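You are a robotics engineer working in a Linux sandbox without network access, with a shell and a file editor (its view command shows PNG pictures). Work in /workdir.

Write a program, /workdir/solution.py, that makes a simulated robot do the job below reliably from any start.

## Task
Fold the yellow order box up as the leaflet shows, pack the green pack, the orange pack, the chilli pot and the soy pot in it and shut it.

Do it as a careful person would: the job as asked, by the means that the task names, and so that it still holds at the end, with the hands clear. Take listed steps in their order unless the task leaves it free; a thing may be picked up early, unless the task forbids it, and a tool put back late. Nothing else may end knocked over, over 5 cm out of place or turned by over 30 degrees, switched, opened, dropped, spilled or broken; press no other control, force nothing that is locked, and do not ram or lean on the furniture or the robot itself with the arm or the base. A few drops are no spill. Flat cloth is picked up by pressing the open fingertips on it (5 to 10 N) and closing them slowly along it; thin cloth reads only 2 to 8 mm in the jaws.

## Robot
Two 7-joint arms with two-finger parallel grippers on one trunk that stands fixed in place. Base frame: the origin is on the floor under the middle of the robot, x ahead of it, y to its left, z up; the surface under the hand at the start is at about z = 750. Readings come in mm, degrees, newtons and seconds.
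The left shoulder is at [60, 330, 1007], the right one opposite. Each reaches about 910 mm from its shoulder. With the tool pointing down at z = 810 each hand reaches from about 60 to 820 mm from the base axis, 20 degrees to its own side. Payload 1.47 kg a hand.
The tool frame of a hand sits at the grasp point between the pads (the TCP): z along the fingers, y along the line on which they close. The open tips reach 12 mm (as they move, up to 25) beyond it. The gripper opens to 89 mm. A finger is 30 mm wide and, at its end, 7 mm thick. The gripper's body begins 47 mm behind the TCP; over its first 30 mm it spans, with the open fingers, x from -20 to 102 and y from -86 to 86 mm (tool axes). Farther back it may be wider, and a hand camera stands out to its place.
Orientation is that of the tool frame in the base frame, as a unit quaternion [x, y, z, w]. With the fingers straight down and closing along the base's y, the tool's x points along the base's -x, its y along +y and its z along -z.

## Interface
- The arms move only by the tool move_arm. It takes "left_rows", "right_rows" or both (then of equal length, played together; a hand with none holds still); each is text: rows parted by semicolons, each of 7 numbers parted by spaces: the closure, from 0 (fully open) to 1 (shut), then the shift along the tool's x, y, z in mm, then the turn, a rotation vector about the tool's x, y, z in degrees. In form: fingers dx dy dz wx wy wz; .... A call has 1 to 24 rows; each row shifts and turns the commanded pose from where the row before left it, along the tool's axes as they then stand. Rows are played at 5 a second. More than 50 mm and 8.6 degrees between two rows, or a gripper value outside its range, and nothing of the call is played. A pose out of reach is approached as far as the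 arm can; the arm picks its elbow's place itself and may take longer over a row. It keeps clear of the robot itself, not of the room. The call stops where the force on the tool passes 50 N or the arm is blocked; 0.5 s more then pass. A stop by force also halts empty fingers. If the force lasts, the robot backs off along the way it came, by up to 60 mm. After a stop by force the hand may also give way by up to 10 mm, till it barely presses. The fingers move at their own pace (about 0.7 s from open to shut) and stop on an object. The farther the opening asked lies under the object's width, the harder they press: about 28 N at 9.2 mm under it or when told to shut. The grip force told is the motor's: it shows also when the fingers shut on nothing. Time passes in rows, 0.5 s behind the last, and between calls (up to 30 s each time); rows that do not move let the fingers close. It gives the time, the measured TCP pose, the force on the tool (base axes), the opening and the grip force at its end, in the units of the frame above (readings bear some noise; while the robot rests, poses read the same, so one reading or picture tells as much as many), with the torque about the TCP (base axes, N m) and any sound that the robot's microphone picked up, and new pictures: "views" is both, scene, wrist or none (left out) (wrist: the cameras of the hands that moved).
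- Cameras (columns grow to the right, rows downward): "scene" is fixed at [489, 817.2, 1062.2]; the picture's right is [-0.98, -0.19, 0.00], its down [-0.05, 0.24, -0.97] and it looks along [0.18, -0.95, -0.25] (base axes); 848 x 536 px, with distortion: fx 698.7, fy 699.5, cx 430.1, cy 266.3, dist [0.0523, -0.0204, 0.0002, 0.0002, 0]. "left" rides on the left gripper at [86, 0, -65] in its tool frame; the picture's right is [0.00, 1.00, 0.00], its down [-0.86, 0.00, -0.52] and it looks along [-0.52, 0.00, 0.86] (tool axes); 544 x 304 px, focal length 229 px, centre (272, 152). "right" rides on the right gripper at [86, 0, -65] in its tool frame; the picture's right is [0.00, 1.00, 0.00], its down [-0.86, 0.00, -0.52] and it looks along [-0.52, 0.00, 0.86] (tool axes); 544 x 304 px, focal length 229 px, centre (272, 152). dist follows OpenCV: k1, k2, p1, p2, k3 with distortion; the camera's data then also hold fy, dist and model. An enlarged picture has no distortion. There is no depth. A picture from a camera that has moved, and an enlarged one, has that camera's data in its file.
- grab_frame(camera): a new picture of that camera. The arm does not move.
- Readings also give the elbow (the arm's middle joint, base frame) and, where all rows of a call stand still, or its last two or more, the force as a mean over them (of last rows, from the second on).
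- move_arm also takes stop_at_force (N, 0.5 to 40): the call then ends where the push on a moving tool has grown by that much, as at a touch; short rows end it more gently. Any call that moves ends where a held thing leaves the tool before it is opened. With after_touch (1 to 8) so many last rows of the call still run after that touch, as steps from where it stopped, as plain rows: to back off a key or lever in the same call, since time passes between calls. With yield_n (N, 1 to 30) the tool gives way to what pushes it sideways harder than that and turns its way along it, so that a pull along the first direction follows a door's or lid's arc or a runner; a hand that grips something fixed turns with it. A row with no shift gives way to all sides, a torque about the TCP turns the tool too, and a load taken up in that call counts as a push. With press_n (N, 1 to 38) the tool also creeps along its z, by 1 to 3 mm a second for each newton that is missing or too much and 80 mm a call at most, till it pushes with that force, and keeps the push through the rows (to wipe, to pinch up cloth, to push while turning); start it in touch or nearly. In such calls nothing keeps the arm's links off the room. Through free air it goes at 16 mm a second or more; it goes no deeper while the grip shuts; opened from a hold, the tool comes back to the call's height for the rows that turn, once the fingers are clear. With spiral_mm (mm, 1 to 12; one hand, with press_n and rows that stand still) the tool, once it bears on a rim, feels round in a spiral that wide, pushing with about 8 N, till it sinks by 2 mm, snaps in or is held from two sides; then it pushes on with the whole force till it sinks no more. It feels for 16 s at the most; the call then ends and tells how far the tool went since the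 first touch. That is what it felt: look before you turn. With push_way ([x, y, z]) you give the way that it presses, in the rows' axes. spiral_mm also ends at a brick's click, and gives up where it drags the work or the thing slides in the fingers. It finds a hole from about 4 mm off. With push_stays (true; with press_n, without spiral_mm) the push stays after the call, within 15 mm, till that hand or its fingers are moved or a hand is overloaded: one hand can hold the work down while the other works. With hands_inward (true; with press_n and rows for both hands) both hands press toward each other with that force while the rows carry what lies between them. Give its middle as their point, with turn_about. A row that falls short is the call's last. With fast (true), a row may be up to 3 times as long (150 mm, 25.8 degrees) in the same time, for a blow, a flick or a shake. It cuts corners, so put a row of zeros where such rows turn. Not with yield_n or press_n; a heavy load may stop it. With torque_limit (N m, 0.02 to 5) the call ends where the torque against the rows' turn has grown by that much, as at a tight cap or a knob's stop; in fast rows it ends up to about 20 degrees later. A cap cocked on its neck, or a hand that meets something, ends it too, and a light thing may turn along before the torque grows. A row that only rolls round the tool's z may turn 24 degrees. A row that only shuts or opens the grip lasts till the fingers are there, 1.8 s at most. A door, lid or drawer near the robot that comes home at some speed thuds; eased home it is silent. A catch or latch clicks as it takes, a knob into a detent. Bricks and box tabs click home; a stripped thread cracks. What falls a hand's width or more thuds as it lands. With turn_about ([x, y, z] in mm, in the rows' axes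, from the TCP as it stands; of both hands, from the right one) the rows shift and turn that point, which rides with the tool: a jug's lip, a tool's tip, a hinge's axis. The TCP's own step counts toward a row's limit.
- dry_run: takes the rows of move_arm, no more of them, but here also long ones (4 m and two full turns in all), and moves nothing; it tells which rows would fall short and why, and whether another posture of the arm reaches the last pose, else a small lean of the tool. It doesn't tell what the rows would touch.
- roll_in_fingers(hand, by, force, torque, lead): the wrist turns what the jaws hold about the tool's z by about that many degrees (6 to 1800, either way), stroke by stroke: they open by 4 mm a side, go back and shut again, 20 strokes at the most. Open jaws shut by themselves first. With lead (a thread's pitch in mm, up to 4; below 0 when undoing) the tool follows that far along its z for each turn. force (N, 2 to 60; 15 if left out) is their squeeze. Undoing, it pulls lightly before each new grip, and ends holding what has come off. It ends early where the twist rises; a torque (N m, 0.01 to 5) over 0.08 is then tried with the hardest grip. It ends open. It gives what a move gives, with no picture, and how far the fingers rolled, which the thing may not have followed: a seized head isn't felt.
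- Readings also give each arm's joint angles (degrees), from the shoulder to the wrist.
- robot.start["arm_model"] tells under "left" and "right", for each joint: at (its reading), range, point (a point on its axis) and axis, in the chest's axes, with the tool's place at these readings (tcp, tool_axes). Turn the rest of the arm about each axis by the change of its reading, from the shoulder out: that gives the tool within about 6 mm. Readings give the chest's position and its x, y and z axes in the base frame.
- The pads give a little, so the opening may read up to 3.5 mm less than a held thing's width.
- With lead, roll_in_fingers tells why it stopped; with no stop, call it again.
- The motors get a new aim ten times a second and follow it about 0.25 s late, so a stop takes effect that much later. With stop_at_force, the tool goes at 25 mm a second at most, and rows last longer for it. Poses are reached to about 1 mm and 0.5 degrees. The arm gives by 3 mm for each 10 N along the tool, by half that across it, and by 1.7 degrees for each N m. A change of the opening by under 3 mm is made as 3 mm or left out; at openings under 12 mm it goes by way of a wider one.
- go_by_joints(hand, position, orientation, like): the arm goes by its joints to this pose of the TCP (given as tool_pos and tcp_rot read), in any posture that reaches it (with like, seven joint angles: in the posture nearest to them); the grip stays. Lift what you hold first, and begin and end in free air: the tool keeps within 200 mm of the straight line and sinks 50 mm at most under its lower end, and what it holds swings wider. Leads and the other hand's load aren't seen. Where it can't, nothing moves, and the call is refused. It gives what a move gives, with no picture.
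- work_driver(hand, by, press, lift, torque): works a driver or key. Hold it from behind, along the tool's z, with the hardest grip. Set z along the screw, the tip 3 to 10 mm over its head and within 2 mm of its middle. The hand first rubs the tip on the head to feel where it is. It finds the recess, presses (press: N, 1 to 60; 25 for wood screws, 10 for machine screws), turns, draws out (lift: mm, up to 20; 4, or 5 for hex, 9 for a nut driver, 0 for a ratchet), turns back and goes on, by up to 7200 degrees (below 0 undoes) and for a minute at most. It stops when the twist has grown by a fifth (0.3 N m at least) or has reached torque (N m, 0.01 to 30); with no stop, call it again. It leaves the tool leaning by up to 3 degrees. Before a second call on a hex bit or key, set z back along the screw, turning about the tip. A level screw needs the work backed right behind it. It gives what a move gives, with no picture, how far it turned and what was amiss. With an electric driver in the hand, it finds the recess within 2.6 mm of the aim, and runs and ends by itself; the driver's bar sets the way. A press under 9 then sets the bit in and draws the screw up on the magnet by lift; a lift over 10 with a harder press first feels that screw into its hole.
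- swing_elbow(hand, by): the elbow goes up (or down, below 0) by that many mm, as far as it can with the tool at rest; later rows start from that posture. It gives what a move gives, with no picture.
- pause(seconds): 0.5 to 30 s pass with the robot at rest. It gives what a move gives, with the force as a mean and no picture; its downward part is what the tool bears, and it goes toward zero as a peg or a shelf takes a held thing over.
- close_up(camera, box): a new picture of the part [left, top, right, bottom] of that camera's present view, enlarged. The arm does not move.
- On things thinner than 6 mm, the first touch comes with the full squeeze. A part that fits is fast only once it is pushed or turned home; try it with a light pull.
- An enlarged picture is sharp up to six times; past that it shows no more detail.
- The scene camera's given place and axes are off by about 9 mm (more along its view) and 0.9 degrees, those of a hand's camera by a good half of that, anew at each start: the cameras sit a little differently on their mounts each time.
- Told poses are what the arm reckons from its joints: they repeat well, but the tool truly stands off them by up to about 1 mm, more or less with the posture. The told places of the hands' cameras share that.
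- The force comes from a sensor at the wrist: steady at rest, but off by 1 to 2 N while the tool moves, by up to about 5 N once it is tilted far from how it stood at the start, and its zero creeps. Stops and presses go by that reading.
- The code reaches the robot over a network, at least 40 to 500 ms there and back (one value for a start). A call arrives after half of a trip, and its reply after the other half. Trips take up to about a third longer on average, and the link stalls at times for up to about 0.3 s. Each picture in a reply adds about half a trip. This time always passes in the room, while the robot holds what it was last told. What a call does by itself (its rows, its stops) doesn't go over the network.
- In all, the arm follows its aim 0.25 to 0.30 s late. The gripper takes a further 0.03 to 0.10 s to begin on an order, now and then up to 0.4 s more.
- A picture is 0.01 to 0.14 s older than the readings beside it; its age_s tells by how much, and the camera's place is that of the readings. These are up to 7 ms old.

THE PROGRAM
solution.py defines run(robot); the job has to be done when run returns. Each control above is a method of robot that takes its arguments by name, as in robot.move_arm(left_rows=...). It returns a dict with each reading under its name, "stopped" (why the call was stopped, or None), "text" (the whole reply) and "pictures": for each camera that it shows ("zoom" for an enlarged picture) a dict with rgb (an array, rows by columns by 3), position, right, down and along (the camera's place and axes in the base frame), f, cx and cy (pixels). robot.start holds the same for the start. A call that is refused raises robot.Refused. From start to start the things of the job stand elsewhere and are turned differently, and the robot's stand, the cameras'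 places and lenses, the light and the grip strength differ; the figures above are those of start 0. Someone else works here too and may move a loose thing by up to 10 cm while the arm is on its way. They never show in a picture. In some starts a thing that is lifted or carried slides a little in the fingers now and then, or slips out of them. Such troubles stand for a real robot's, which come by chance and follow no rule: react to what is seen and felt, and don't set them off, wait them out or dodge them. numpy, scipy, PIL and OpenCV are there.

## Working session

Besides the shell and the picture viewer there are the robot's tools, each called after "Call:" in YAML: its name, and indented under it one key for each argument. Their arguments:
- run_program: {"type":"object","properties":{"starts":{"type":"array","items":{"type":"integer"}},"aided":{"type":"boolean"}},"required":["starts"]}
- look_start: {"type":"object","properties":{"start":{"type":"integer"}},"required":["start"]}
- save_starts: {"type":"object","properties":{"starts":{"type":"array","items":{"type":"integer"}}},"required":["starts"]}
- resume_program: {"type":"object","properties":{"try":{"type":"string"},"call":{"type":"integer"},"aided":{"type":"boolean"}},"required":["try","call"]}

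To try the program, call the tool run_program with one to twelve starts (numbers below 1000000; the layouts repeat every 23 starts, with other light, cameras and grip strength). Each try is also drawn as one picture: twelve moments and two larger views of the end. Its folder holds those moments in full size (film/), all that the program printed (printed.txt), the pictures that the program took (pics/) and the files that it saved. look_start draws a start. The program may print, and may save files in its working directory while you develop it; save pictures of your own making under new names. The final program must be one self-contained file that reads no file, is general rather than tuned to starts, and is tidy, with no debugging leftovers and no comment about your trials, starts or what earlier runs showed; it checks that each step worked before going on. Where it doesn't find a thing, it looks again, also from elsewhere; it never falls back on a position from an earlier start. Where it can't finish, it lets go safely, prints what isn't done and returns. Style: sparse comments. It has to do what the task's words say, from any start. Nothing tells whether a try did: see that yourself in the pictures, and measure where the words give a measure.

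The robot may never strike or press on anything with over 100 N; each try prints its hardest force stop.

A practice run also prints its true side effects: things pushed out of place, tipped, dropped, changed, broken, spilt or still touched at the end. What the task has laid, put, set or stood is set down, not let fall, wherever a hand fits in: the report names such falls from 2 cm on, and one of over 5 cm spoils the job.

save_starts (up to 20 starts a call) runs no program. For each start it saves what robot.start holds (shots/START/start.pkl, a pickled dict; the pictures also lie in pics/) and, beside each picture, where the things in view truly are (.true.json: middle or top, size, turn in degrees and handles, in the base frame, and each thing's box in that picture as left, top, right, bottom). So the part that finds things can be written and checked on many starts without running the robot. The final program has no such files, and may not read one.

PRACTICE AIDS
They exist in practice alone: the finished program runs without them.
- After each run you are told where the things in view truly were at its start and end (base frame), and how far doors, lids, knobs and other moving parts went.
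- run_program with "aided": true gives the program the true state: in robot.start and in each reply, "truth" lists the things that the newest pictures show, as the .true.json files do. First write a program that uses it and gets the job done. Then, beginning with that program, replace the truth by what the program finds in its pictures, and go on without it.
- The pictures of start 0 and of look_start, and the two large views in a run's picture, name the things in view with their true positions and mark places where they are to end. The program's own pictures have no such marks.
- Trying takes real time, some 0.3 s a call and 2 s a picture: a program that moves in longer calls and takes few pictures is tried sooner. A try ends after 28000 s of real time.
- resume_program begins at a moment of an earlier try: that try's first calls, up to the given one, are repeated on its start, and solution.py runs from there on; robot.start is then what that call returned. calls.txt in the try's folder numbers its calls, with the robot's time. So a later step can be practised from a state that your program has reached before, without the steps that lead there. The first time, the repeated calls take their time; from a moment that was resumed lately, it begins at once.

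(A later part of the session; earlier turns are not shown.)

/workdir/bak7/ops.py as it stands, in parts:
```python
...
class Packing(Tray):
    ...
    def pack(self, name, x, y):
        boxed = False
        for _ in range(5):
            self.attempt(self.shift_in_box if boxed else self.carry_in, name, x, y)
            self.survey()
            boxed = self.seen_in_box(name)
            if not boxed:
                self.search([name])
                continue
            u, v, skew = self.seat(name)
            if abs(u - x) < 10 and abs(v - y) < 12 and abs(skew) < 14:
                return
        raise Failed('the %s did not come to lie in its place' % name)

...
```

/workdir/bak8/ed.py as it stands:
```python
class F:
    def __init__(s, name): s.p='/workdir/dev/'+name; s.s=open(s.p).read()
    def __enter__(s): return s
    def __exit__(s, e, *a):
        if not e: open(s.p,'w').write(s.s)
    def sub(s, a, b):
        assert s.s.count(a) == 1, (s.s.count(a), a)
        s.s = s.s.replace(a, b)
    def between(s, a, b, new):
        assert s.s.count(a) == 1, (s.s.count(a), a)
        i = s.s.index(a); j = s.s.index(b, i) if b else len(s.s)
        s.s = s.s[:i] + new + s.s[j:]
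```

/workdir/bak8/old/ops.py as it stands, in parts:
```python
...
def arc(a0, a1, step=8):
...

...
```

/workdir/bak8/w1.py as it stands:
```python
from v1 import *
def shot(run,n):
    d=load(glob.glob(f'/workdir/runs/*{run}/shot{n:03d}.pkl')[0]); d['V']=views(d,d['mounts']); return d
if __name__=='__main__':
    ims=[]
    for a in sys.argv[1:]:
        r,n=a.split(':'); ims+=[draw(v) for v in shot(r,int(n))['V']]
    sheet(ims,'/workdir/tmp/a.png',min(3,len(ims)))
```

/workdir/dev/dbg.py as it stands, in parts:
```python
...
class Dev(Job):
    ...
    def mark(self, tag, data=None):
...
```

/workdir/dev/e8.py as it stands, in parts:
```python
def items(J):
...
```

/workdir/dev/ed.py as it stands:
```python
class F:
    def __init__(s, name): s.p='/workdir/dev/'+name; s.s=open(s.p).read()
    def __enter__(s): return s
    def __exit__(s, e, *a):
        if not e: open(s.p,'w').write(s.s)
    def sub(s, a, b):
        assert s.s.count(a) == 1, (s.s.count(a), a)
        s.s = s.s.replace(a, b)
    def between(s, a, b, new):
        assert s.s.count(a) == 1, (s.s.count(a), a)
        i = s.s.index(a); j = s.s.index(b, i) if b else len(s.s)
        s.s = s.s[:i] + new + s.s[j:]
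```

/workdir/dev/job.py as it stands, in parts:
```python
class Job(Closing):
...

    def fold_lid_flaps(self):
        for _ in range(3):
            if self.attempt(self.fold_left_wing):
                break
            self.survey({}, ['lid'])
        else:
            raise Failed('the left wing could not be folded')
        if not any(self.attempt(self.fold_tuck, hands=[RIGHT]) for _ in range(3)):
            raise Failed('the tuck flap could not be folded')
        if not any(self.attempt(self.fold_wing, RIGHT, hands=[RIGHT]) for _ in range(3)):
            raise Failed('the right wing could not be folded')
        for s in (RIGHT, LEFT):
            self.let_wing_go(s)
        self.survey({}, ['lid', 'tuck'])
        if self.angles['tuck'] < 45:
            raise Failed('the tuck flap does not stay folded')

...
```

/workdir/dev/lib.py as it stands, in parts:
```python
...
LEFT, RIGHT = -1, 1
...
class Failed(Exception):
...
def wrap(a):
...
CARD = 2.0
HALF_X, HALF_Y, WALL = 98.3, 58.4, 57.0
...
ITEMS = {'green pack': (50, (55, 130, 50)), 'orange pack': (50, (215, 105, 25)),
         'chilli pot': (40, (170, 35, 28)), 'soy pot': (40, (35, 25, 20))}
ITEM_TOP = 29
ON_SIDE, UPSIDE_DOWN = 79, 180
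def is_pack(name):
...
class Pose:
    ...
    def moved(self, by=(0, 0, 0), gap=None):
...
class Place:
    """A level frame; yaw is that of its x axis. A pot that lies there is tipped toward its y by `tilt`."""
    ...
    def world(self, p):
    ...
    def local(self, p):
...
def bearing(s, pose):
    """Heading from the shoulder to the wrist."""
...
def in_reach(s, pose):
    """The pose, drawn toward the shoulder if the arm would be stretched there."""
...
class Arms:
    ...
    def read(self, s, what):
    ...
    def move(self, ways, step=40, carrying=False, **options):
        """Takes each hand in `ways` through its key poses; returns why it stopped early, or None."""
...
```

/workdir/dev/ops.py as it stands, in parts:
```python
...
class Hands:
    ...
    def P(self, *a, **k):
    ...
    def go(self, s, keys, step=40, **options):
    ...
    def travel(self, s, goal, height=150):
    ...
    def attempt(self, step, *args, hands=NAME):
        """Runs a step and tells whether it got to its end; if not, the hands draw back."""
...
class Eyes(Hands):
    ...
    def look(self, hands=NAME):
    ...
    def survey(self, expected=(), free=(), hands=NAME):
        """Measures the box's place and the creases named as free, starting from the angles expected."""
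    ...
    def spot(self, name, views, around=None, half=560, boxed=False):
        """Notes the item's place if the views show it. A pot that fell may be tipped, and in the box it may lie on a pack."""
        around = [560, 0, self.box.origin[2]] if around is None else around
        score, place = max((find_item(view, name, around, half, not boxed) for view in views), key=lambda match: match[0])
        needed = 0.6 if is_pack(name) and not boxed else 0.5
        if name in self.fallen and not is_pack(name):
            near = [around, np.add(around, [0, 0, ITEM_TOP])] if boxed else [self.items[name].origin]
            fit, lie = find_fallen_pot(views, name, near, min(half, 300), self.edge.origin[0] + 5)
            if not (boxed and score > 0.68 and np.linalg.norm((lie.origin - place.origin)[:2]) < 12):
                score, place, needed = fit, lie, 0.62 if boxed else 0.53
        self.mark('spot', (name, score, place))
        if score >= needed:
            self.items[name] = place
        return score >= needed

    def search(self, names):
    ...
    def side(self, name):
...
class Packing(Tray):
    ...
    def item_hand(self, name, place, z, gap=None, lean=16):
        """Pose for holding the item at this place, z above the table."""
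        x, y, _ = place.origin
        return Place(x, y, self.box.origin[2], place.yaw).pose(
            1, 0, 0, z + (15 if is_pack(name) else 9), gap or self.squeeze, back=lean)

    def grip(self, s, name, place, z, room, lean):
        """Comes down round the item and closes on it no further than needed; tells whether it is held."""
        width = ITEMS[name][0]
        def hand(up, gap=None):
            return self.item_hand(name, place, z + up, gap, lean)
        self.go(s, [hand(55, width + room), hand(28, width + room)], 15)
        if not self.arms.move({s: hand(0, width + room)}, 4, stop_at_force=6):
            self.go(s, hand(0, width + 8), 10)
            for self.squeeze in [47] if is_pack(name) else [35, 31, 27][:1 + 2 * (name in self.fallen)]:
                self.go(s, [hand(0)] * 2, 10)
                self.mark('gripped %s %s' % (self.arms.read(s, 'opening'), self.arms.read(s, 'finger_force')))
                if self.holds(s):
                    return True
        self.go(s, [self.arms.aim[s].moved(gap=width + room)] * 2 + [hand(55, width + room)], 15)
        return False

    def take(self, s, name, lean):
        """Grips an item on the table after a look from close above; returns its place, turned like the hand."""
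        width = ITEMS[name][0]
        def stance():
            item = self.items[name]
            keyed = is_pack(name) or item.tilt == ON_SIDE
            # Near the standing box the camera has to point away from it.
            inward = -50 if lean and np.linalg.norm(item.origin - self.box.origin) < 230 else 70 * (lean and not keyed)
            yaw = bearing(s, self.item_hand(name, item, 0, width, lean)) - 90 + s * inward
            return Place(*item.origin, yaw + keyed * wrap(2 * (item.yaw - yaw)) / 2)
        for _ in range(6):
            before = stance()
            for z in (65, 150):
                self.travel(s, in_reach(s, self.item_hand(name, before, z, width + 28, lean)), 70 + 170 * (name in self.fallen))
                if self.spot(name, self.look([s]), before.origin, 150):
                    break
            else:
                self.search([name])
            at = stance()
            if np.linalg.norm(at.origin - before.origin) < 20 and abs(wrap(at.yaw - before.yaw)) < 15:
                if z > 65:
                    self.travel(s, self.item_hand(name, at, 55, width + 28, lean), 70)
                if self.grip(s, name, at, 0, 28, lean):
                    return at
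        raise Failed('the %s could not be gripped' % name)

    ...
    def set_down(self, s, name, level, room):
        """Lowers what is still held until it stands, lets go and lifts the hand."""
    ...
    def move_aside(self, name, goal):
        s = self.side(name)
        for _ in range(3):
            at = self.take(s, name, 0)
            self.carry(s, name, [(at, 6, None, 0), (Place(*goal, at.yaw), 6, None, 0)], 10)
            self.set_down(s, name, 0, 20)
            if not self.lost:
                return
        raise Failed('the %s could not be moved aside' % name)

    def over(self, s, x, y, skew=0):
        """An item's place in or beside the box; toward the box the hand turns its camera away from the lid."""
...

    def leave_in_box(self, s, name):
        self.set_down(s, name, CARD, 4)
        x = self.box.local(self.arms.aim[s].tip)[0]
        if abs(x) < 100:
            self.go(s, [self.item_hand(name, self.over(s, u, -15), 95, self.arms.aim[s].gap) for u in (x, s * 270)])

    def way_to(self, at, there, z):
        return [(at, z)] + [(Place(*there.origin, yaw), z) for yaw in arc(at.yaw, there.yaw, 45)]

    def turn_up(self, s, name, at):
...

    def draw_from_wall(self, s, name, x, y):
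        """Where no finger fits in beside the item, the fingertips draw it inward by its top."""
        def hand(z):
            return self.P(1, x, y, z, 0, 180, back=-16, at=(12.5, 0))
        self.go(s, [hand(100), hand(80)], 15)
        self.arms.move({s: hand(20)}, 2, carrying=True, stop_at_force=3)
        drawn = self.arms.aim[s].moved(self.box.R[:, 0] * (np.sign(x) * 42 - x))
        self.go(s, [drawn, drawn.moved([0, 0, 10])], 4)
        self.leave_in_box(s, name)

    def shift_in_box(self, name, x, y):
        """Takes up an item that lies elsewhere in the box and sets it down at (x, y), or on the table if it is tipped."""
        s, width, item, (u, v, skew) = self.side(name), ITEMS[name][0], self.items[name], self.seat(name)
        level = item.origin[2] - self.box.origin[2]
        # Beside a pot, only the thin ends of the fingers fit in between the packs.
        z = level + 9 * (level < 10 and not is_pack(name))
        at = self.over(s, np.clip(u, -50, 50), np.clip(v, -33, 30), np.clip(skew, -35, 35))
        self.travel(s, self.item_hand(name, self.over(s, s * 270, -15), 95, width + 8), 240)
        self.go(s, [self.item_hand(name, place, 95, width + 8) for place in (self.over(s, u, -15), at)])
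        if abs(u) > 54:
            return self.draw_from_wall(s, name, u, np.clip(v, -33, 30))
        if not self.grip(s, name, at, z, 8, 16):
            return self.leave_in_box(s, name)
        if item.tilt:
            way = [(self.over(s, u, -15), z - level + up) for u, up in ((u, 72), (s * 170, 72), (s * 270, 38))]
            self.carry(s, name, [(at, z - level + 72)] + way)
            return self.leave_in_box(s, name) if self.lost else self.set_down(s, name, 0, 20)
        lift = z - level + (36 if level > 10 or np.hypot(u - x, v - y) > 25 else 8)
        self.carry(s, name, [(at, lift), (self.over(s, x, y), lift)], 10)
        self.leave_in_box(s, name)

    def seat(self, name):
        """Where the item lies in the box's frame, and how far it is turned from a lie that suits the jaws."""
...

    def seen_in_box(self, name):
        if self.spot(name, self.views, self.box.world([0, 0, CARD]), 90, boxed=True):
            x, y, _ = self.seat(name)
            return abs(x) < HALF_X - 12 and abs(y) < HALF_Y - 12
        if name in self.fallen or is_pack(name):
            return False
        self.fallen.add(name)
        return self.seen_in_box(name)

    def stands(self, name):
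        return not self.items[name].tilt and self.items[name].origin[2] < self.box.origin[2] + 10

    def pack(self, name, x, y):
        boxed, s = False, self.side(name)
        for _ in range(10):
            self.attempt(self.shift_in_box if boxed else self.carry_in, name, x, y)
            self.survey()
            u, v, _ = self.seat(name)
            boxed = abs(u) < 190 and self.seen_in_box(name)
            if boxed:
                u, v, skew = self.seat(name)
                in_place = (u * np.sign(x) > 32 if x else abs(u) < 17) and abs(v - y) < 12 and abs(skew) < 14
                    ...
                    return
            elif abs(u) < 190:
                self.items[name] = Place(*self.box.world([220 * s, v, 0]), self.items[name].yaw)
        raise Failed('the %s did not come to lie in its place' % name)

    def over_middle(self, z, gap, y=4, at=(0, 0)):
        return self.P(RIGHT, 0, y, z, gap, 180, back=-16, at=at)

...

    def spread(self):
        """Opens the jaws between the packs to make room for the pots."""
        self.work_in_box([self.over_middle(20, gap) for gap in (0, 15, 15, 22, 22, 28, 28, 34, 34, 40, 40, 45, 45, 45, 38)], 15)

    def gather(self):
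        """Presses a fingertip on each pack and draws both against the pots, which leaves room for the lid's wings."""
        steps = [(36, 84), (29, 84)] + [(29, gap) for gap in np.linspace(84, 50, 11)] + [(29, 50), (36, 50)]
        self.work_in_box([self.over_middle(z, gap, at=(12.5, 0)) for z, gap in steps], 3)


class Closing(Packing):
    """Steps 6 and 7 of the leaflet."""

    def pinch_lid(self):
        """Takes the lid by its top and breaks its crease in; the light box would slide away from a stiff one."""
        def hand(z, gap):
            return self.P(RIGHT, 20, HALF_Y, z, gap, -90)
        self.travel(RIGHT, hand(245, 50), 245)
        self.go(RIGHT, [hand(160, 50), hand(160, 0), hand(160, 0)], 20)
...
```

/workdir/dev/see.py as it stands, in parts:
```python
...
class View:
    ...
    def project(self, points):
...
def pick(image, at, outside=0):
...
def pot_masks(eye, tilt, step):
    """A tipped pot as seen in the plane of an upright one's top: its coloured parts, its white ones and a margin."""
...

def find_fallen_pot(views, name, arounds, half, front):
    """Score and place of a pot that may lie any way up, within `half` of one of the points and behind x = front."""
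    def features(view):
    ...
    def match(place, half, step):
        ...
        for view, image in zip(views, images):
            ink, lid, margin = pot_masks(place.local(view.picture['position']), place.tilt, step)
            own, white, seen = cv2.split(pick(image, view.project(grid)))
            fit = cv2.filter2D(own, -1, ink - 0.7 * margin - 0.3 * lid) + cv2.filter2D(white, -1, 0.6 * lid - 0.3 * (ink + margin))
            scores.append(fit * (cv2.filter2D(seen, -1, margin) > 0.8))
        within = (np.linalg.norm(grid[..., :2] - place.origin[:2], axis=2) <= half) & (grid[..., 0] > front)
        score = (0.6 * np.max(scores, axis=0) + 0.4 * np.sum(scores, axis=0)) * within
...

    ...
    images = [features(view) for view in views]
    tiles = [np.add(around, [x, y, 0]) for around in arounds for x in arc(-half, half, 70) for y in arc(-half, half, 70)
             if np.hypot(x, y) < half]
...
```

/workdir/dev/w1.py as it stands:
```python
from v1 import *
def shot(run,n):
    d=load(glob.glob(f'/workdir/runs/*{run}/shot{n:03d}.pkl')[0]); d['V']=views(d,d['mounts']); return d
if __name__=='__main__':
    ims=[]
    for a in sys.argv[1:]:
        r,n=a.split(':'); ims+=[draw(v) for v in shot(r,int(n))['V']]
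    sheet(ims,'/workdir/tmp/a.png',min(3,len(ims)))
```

```bash
cd /workdir/dev && python3 - <<'E'
from ed import F
with F('see.py') as f:
    f.sub('''def find_fallen_pot(views, name, arounds, half, front):
    """Score and place of a pot that may lie any way up, within `half` of one of the points and behind x = front."""''',
'''def find_fallen_pot(views, name, areas, edge):
    """Score and place of a pot that may lie any way up, in one of the areas (point, radius) and behind the table's edge."""''')
    f.sub('''            ink, lid, margin = pot_masks(place.local(view.picture['position']), place.tilt, step)
            own, white, seen = cv2.split(pick(image, view.project(grid)))
''','''            eye = np.asarray(view.picture['position'])
            ink, lid, margin = pot_masks(place.local(eye), place.tilt, step)
            own, white, seen = cv2.split(pick(image, view.project(grid)))
            own *= edge.local(eye + (grid - eye) * (eye[2] - edge.origin[2]) / (eye[2] - grid[..., 2:]))[..., 1] > 3
''')
    f.sub("(grid[..., 0] > front)","(edge.local(grid)[..., 1] > 5)")
    f.sub('''for around in arounds for x''','''for around, half in areas for x''')
with F('ops.py') as f:
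    f.between('''            near = [around, np.add(''','''        self.mark('spot',''','''            areas = [(np.append(self.items[name].origin[:2], self.box.origin[2]), 300 if boxed else min(half, 300))]
            fit, lie = find_fallen_pot(views, name, areas + boxed * [(around, half), (around + [0, 0, ITEM_TOP], half)], self.edge)
            if not (boxed and score > 0.68 and np.linalg.norm((lie.origin - place.origin)[:2]) < 12):
                score, place, needed = fit, lie, 0.62 if boxed else 0.53
''')
    f.between("        def stance():\n","        raise Failed('the %s could not be gripped'",'''        def stance(yaw=None):
            item = self.items[name]
            keyed = is_pack(name) or item.tilt == ON_SIDE
            if yaw is None:
                # Near the standing box the camera has to point away from it.
                inward = -50 if lean and np.linalg.norm(item.origin - self.box.origin) < 230 else 70 * (lean and not keyed)
                yaw = bearing(s, self.item_hand(name, item, 0, width, lean)) - 90 + s * inward
            return Place(*item.origin, yaw + keyed * wrap(2 * (item.yaw - yaw)) / 2)
        for _ in range(6):
            before = stance()
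            for z in (65, 150):
                self.travel(s, in_reach(s, self.item_hand(name, before, z, width + 28, lean)), 70 + 170 * fallen)
                # From one side alone, a fallen pot's lid and foot look alike.
                views = views[-2:] * (fallen and not is_pack(name)) + self.look([s])
                if self.spot(name, views, before.origin, 150):
                    break
            else:
                self.search([name])
            at = stance(before.yaw)
            if np.linalg.norm(at.origin - before.origin) < 20 and abs(wrap(at.yaw - before.yaw)) < 15:
                if z > 65:
                    self.travel(s, self.item_hand(name, at, 55, width + 28, lean), 70)
                if self.grip(s, name, at, 0, 28, lean):
                    return at
                views = []
''')
    f.sub('''        width = ITEMS[name][0]
        def stance(''','''        width, fallen, views = ITEMS[name][0], name in self.fallen, []
        def stance(''')
    f.sub('''        return [(at, z)] + [(Place(*there.origin, yaw), z) for yaw in arc(at.yaw, there.yaw, 45)]
''','''        """From close to the box the way leads outward first."""
        (u, y, _), aside = self.box.local(at.origin), self.box.local(there.origin)[0]
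        out = Place(*self.box.world([aside if abs(u) < 230 else u, y, 0]), at.yaw)
        return [(at, z), (out, z)] + [(Place(*there.origin, yaw), z) for yaw in arc(at.yaw, there.yaw, 45)]
''')
    f.between("    def draw_from_wall(","    def shift_in_box(",'''    def reach_in(self, s, name, at, gap):
        self.travel(s, self.item_hand(name, self.over(s, s * 270, -15), 95, gap), 240)
        self.go(s, [self.item_hand(name, place, 95, gap) for place in (self.over(s, self.box.local(at.origin)[0], -15), at)])

    def draw_inward(self, name, to):
        """Where no finger fits in beside the item, the fingertips draw it toward the box's middle by its top."""
        u, v, _ = self.seat(name)
        s, top = RIGHT if u > 0 else LEFT, self.items[name].origin[2] - self.box.origin[2] + ITEM_TOP
        def hand(z):
            return self.P(1, np.clip(u, -72, 72), np.clip(v, -33, 30), z, 0, 180, back=-16, at=(12.5, 0))
        self.reach_in(s, name, self.over(s, u, -15), 1)
        self.go(s, [hand(100), hand(top + 20)], 15)
        if self.arms.move({s: hand(top - 10)}, 2, carrying=True, stop_at_force=3):
            pressed = self.arms.aim[s].moved([0, 0, -1.2])
            drawn = pressed.moved(self.box.R[:, 0] * (s * to - u))
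            self.go(s, [pressed, pressed, drawn, drawn, drawn.moved([0, 0, 6])], 3)
            self.mark('drawn')
        self.withdraw(s, name)

''')
    f.sub('''        at = self.over(s, np.clip(u, -50, 50), np.clip(v, -33, 30), np.clip(skew, -35, 35))
        self.travel(s, self.item_hand(name, self.over(s, s * 270, -15), 95, width + 8), 240)
        self.go(s, [self.item_hand(name, place, 95, width + 8) for place in (self.over(s, u, -15), at)])
        if abs(u) > 54:
            return self.draw_from_wall(s, name, u, np.clip(v, -33, 30))
''','''        at = self.over(s, np.clip(u, -50, 50), np.clip(v, -33, 30), np.clip(skew, -35, 35))
        if abs(u) > 54:
            return self.draw_inward(name, 42)
        self.reach_in(s, name, at, width + 8)
''')
    f.between("    def leave_in_box(","    def way_to(",'''    def withdraw(self, s, name):
        here = self.arms.aim[s]
        self.go(s, here.moved([0, 0, self.box.origin[2] + 100 - here.tip[2]]), 12)
        x = self.box.local(here.tip)[0]
        if abs(x) < 100:
            self.go(s, [self.item_hand(name, self.over(s, u, -15), 95, here.gap) for u in (x, s * 270)])

    def leave_in_box(self, s, name):
        self.set_down(s, name, CARD, 4)
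        self.withdraw(s, name)

''')
    f.sub("gap or self.squeeze, back=lean)","self.squeeze if gap is None else gap, back=lean)")
    f.sub("self.over(s, u, -15), 1)","self.over(s, u, -15), 0)")
    f.between("    def seen_in_box(","    def stands(",'''    def seen_in_box(self, name):
        """Whether the last survey shows the item in the box; if it is seen nowhere, it is taken to be beside it."""
        u, v, _ = self.seat(name)
        if self.spot(name, self.views, self.box.world([0, 0, CARD]), 90, boxed=True):
            u, v, _ = self.seat(name)
            return abs(u) < HALF_X - 12 and abs(v) < HALF_Y - 12
        if name not in self.fallen and not is_pack(name):
            self.fallen.add(name)
            return self.seen_in_box(name)
        self.items[name] = Place(*self.box.world([np.copysign(220, u), v, 0]), self.items[name].yaw)
        return False

''')
    f.sub("        boxed, s = False, self.side(name)\n","        boxed = False\n")
    f.sub('''            u, v, _ = self.seat(name)
            boxed = abs(u) < 190 and self.seen_in_box(name)''','''            boxed = abs(self.seat(name)[0]) < 190 and self.seen_in_box(name)''')
    f.sub('''            elif abs(u) < 190:
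                self.items[name] = Place(*self.box.world([220 * s, v, 0]), self.items[name].yaw)
''','')
    f.between("    def over_middle(","class Closing",'''    def spread(self):
        """Opens the jaws between the packs to make room for the pots."""
        def hand(z, gap, y=4):
            return self.P(RIGHT, 0, y, z, gap, 180, back=-16)
        self.travel(RIGHT, hand(100, 0, -21), 100)
        self.go(RIGHT, [hand(75, 0), hand(20, 0)], 12)
        self.go(RIGHT, [hand(20, gap) for gap in (15, 15, 22, 22, 28, 28, 34, 34, 40, 40, 45, 45, 45, 38)], 15)
        self.go(RIGHT, [hand(75, 38), hand(105, 38, -21)], 15)
        self.go(RIGHT, self.P(RIGHT, 270, -15, 110, 38, -130, back=-16))

    def outlying(self, name):
        """Whether a pack lies where a wing of the lid will come down; no wall hides it from the camera opposite."""
        across = [view for view in self.views if view.s * self.seat(name)[0] < 0]
        self.spot(name, across, self.box.world([0, 0, CARD]), 90, boxed=True)
        return abs(self.seat(name)[0]) > 51.5


''')
with F('job.py') as f:
    f.between("        for _ in range(3):\n            self.attempt(self.gather)","    def fold_lid_flaps",'''        for _ in range(6):
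            if not all(self.seen_in_box(name) and self.stands(name) for name in ITEMS):
                raise Failed('not all four things are seen standing in the box')
            packs = [name for name in filter(is_pack, ITEMS) if self.outlying(name)]
            if not packs:
                return
            for name in packs:
                self.attempt(self.draw_inward, name, 47)
            self.survey()
        raise Failed("the packs leave no room for the lid's wings")

''')
E
cat > g3.py <<'E'
from w1 import *
import re
for run,sets in (('051_start46',[(415,),(417,),(456,),(459,),(456,459),(413,),(433,),(433,436)]),('051_start53',[(426,),(429,),(426,429),(403,),(405,),(405,407)])):
    L=open(f'/workdir/runs/{run}/log.txt').read(); e=[float(x) for x in re.search(r'edge \[(.*?)\] (\S+?):',L).expand(r'\1 \2').split()]; edge=Place(*e)
    for ns in sets:
        D=[shot(run,n) for n in ns]; V=sum([d['V'] for d in D],[]); d=D[-1]; c=d['T']['soy pot']['centre']; z=d['box'][2]; t0=time.time()
        areas=[([*d['now']['right_tool_pos'][:2],z],150)] if len(d['V'])==1 else [([480,-200,z],300)]+[([*d['box'][:2],z+l],90) for l in (2,31)]
        sc,p=find_fallen_pot(V,'soy pot',areas,edge); print(run,ns,'%.2f'%sc,(p.origin-c).round(),round(p.yaw),p.tilt,d['T']['soy pot']['tilt'],'t %.1f'%(time.time()-t0))
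E
python3 g3.py
```

```text
051_start46 (415,) 0.42 [-77.  -1. -16.] 0 180 180 t 1.1
051_start46 (417,) 0.40 [-184.   31.  -16.] 120 79 180 t 1.2
051_start46 (456,) 0.98 [ -0.  -5. -18.] 187 79 79 t 1.2
051_start46 (459,) 0.73 [ 15. -11. -18.] 287 79 79 t 1.2
051_start46 (456, 459) 1.23 [  1.  -5. -18.] 193 79 79 t 2.3
051_start46 (413,) 0.86 [ 12.  -0. -16.] 267 79 180 t 6.5
051_start46 (433,) 0.84 [  9.   2. -16.] 313 79 180 t 1.3
051_start46 (433, 436) 1.22 [ -4.  -1. -16.] 120 79 180 t 2.4
051_start53 (426,) 0.98 [ -1.  -5. -18.] 187 79 79 t 1.2
051_start53 (429,) 0.71 [  3.   6. -18.] 333 79 79 t 1.1
051_start53 (426, 429) 1.18 [ -0.  -5. -18.] 187 79 79 t 2.3
051_start53 (403,) 1.14 [  1.  -3. -16.] -7 0 180 t 6.3
051_start53 (405,) 0.65 [  0.   0. -16.] 100 79 180 t 1.1
051_start53 (405, 407) 1.26 [ -3.   1. -16.] 93 79 180 t 2.2
```

```bash
cd /workdir/dev && cat > g4.py <<'E'
from w1 import *
import re
from multiprocessing import Pool
def one(r):
    L=open(r+'/log.txt').read(); run=r.split('/')[-1]; out=[]
    edge=Place(*[float(x) for x in re.search(r'edge \[(.*?)\] (\S+?):',L).expand(r'\1 \2').split()])
    P=L.split('## packing')[-1].split('## folding')[0]
    if 'DONE' not in L: return ''
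    n=[int(m) for m in re.findall(r'^(\d+) SURVEY',P,re.M)][-1]; d=shot(run,n); z=d['box'][2]
    for name in ('chilli pot','soy pot'):
        c=np.array(d['T'][name]['centre'])
        sc,p=find_fallen_pot(d['V'],name,[([*d['box'][:2],z+l],90) for l in (2,31)],edge)
        s2,p2=find_fallen_pot(d['V'],name,[([*c[:2],z],300)],edge)
        out.append('%s %.2f e%d t%d l%d / %.2f e%d t%d'%(name[0],sc,np.linalg.norm(p.origin[:2]-c[:2]),p.tilt,p.origin[2]-z,s2,np.linalg.norm(p2.origin[:2]-c[:2]),p2.tilt))
    return run[-7:]+' '+' | '.join(out)
with Pool(2) as P: print('\n'.join(filter(None,P.map(one,[r for run in sys.argv[1:] for r in sorted(glob.glob(f'/workdir/runs/{run}'))]))))
E
python3 g4.py '051*' '039*'
```

```text
start49 c 0.86 e1 t0 l2 / 0.78 e3 t0 | s 0.54 e2 t0 l2 / 0.50 e4 t0
start50 c 0.86 e2 t0 l2 / 0.79 e3 t0 | s 0.51 e81 t79 l31 / 0.50 e80 t79
start51 c 0.94 e2 t0 l2 / 0.86 e4 t0 | s 0.60 e3 t0 l2 / 0.55 e5 t0
start52 c 0.94 e0 t0 l2 / 0.86 e3 t0 | s 0.74 e1 t0 l2 / 0.67 e3 t0
start58 c 0.93 e2 t0 l2 / 0.85 e4 t0 | s 0.61 e2 t0 l2 / 0.55 e4 t0
start60 c 0.88 e1 t0 l2 / 0.80 e3 t0 | s 0.55 e2 t0 l2 / 0.53 e5 t0
start61 c 0.90 e2 t0 l2 / 0.82 e4 t0 | s 0.59 e1 t180 l31 / 0.56 e76 t79
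start66 c 0.96 e1 t0 l2 / 0.88 e3 t0 | s 0.61 e1 t180 l31 / 0.55 e19 t79
start17 c 0.94 e0 t0 l2 / 0.86 e2 t0 | s 0.69 e2 t0 l2 / 0.61 e4 t0
start18 c 0.92 e2 t0 l2 / 0.83 e4 t0 | s 0.62 e1 t0 l2 / 0.58 e3 t0
start22 c 0.94 e0 t0 l2 / 0.85 e2 t0 | s 0.76 e0 t0 l2 / 0.64 e2 t0
start25 c 0.93 e1 t0 l2 / 0.84 e3 t0 | s 0.81 e0 t0 l2 / 0.72 e3 t0
start35 c 0.95 e1 t0 l2 / 0.85 e3 t0 | s 0.68 e2 t0 l2 / 0.61 e4 t0
start37 c 0.94 e1 t0 l2 / 0.86 e2 t0 | s 0.70 e0 t180 l31 / 0.63 e30 t180
```

```bash
cd /workdir/dev && python3 - <<'E'
from ed import F
with F('ops.py') as f:
    f.sub("if not (boxed and score > 0.68 and np.linalg.norm((lie.origin - place.origin)[:2]) < 12):",
          "if not boxed or score < 0.68 or fit > 0.62 and np.linalg.norm((lie.origin - place.origin)[:2]) > 12:")
E
cd .. && ./mkdev && sed -n '/def spot/,/def search/p' dev/ops.py
```

```text
    def spot(self, name, views, around=None, half=560, boxed=False):
        """Notes the item's place if the views show it. A pot that fell may be tipped, and in the box it may lie on a pack."""
        around = [560, 0, self.box.origin[2]] if around is None else around
        score, place = max((find_item(view, name, around, half, not boxed) for view in views), key=lambda match: match[0])
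        needed = 0.6 if is_pack(name) and not boxed else 0.5
        if name in self.fallen and not is_pack(name):
            areas = [(np.append(self.items[name].origin[:2], self.box.origin[2]), 300 if boxed else min(half, 300))]
            fit, lie = find_fallen_pot(views, name, areas + boxed * [(around, half), (around + [0, 0, ITEM_TOP], half)], self.edge)
            if not boxed or score < 0.68 or fit > 0.62 and np.linalg.norm((lie.origin - place.origin)[:2]) > 12:
                score, place, needed = fit, lie, 0.62 if boxed else 0.53
        self.mark('spot', (name, score, place))
        if score >= needed:
            self.items[name] = place
        return score >= needed

    def search(self, names):
```

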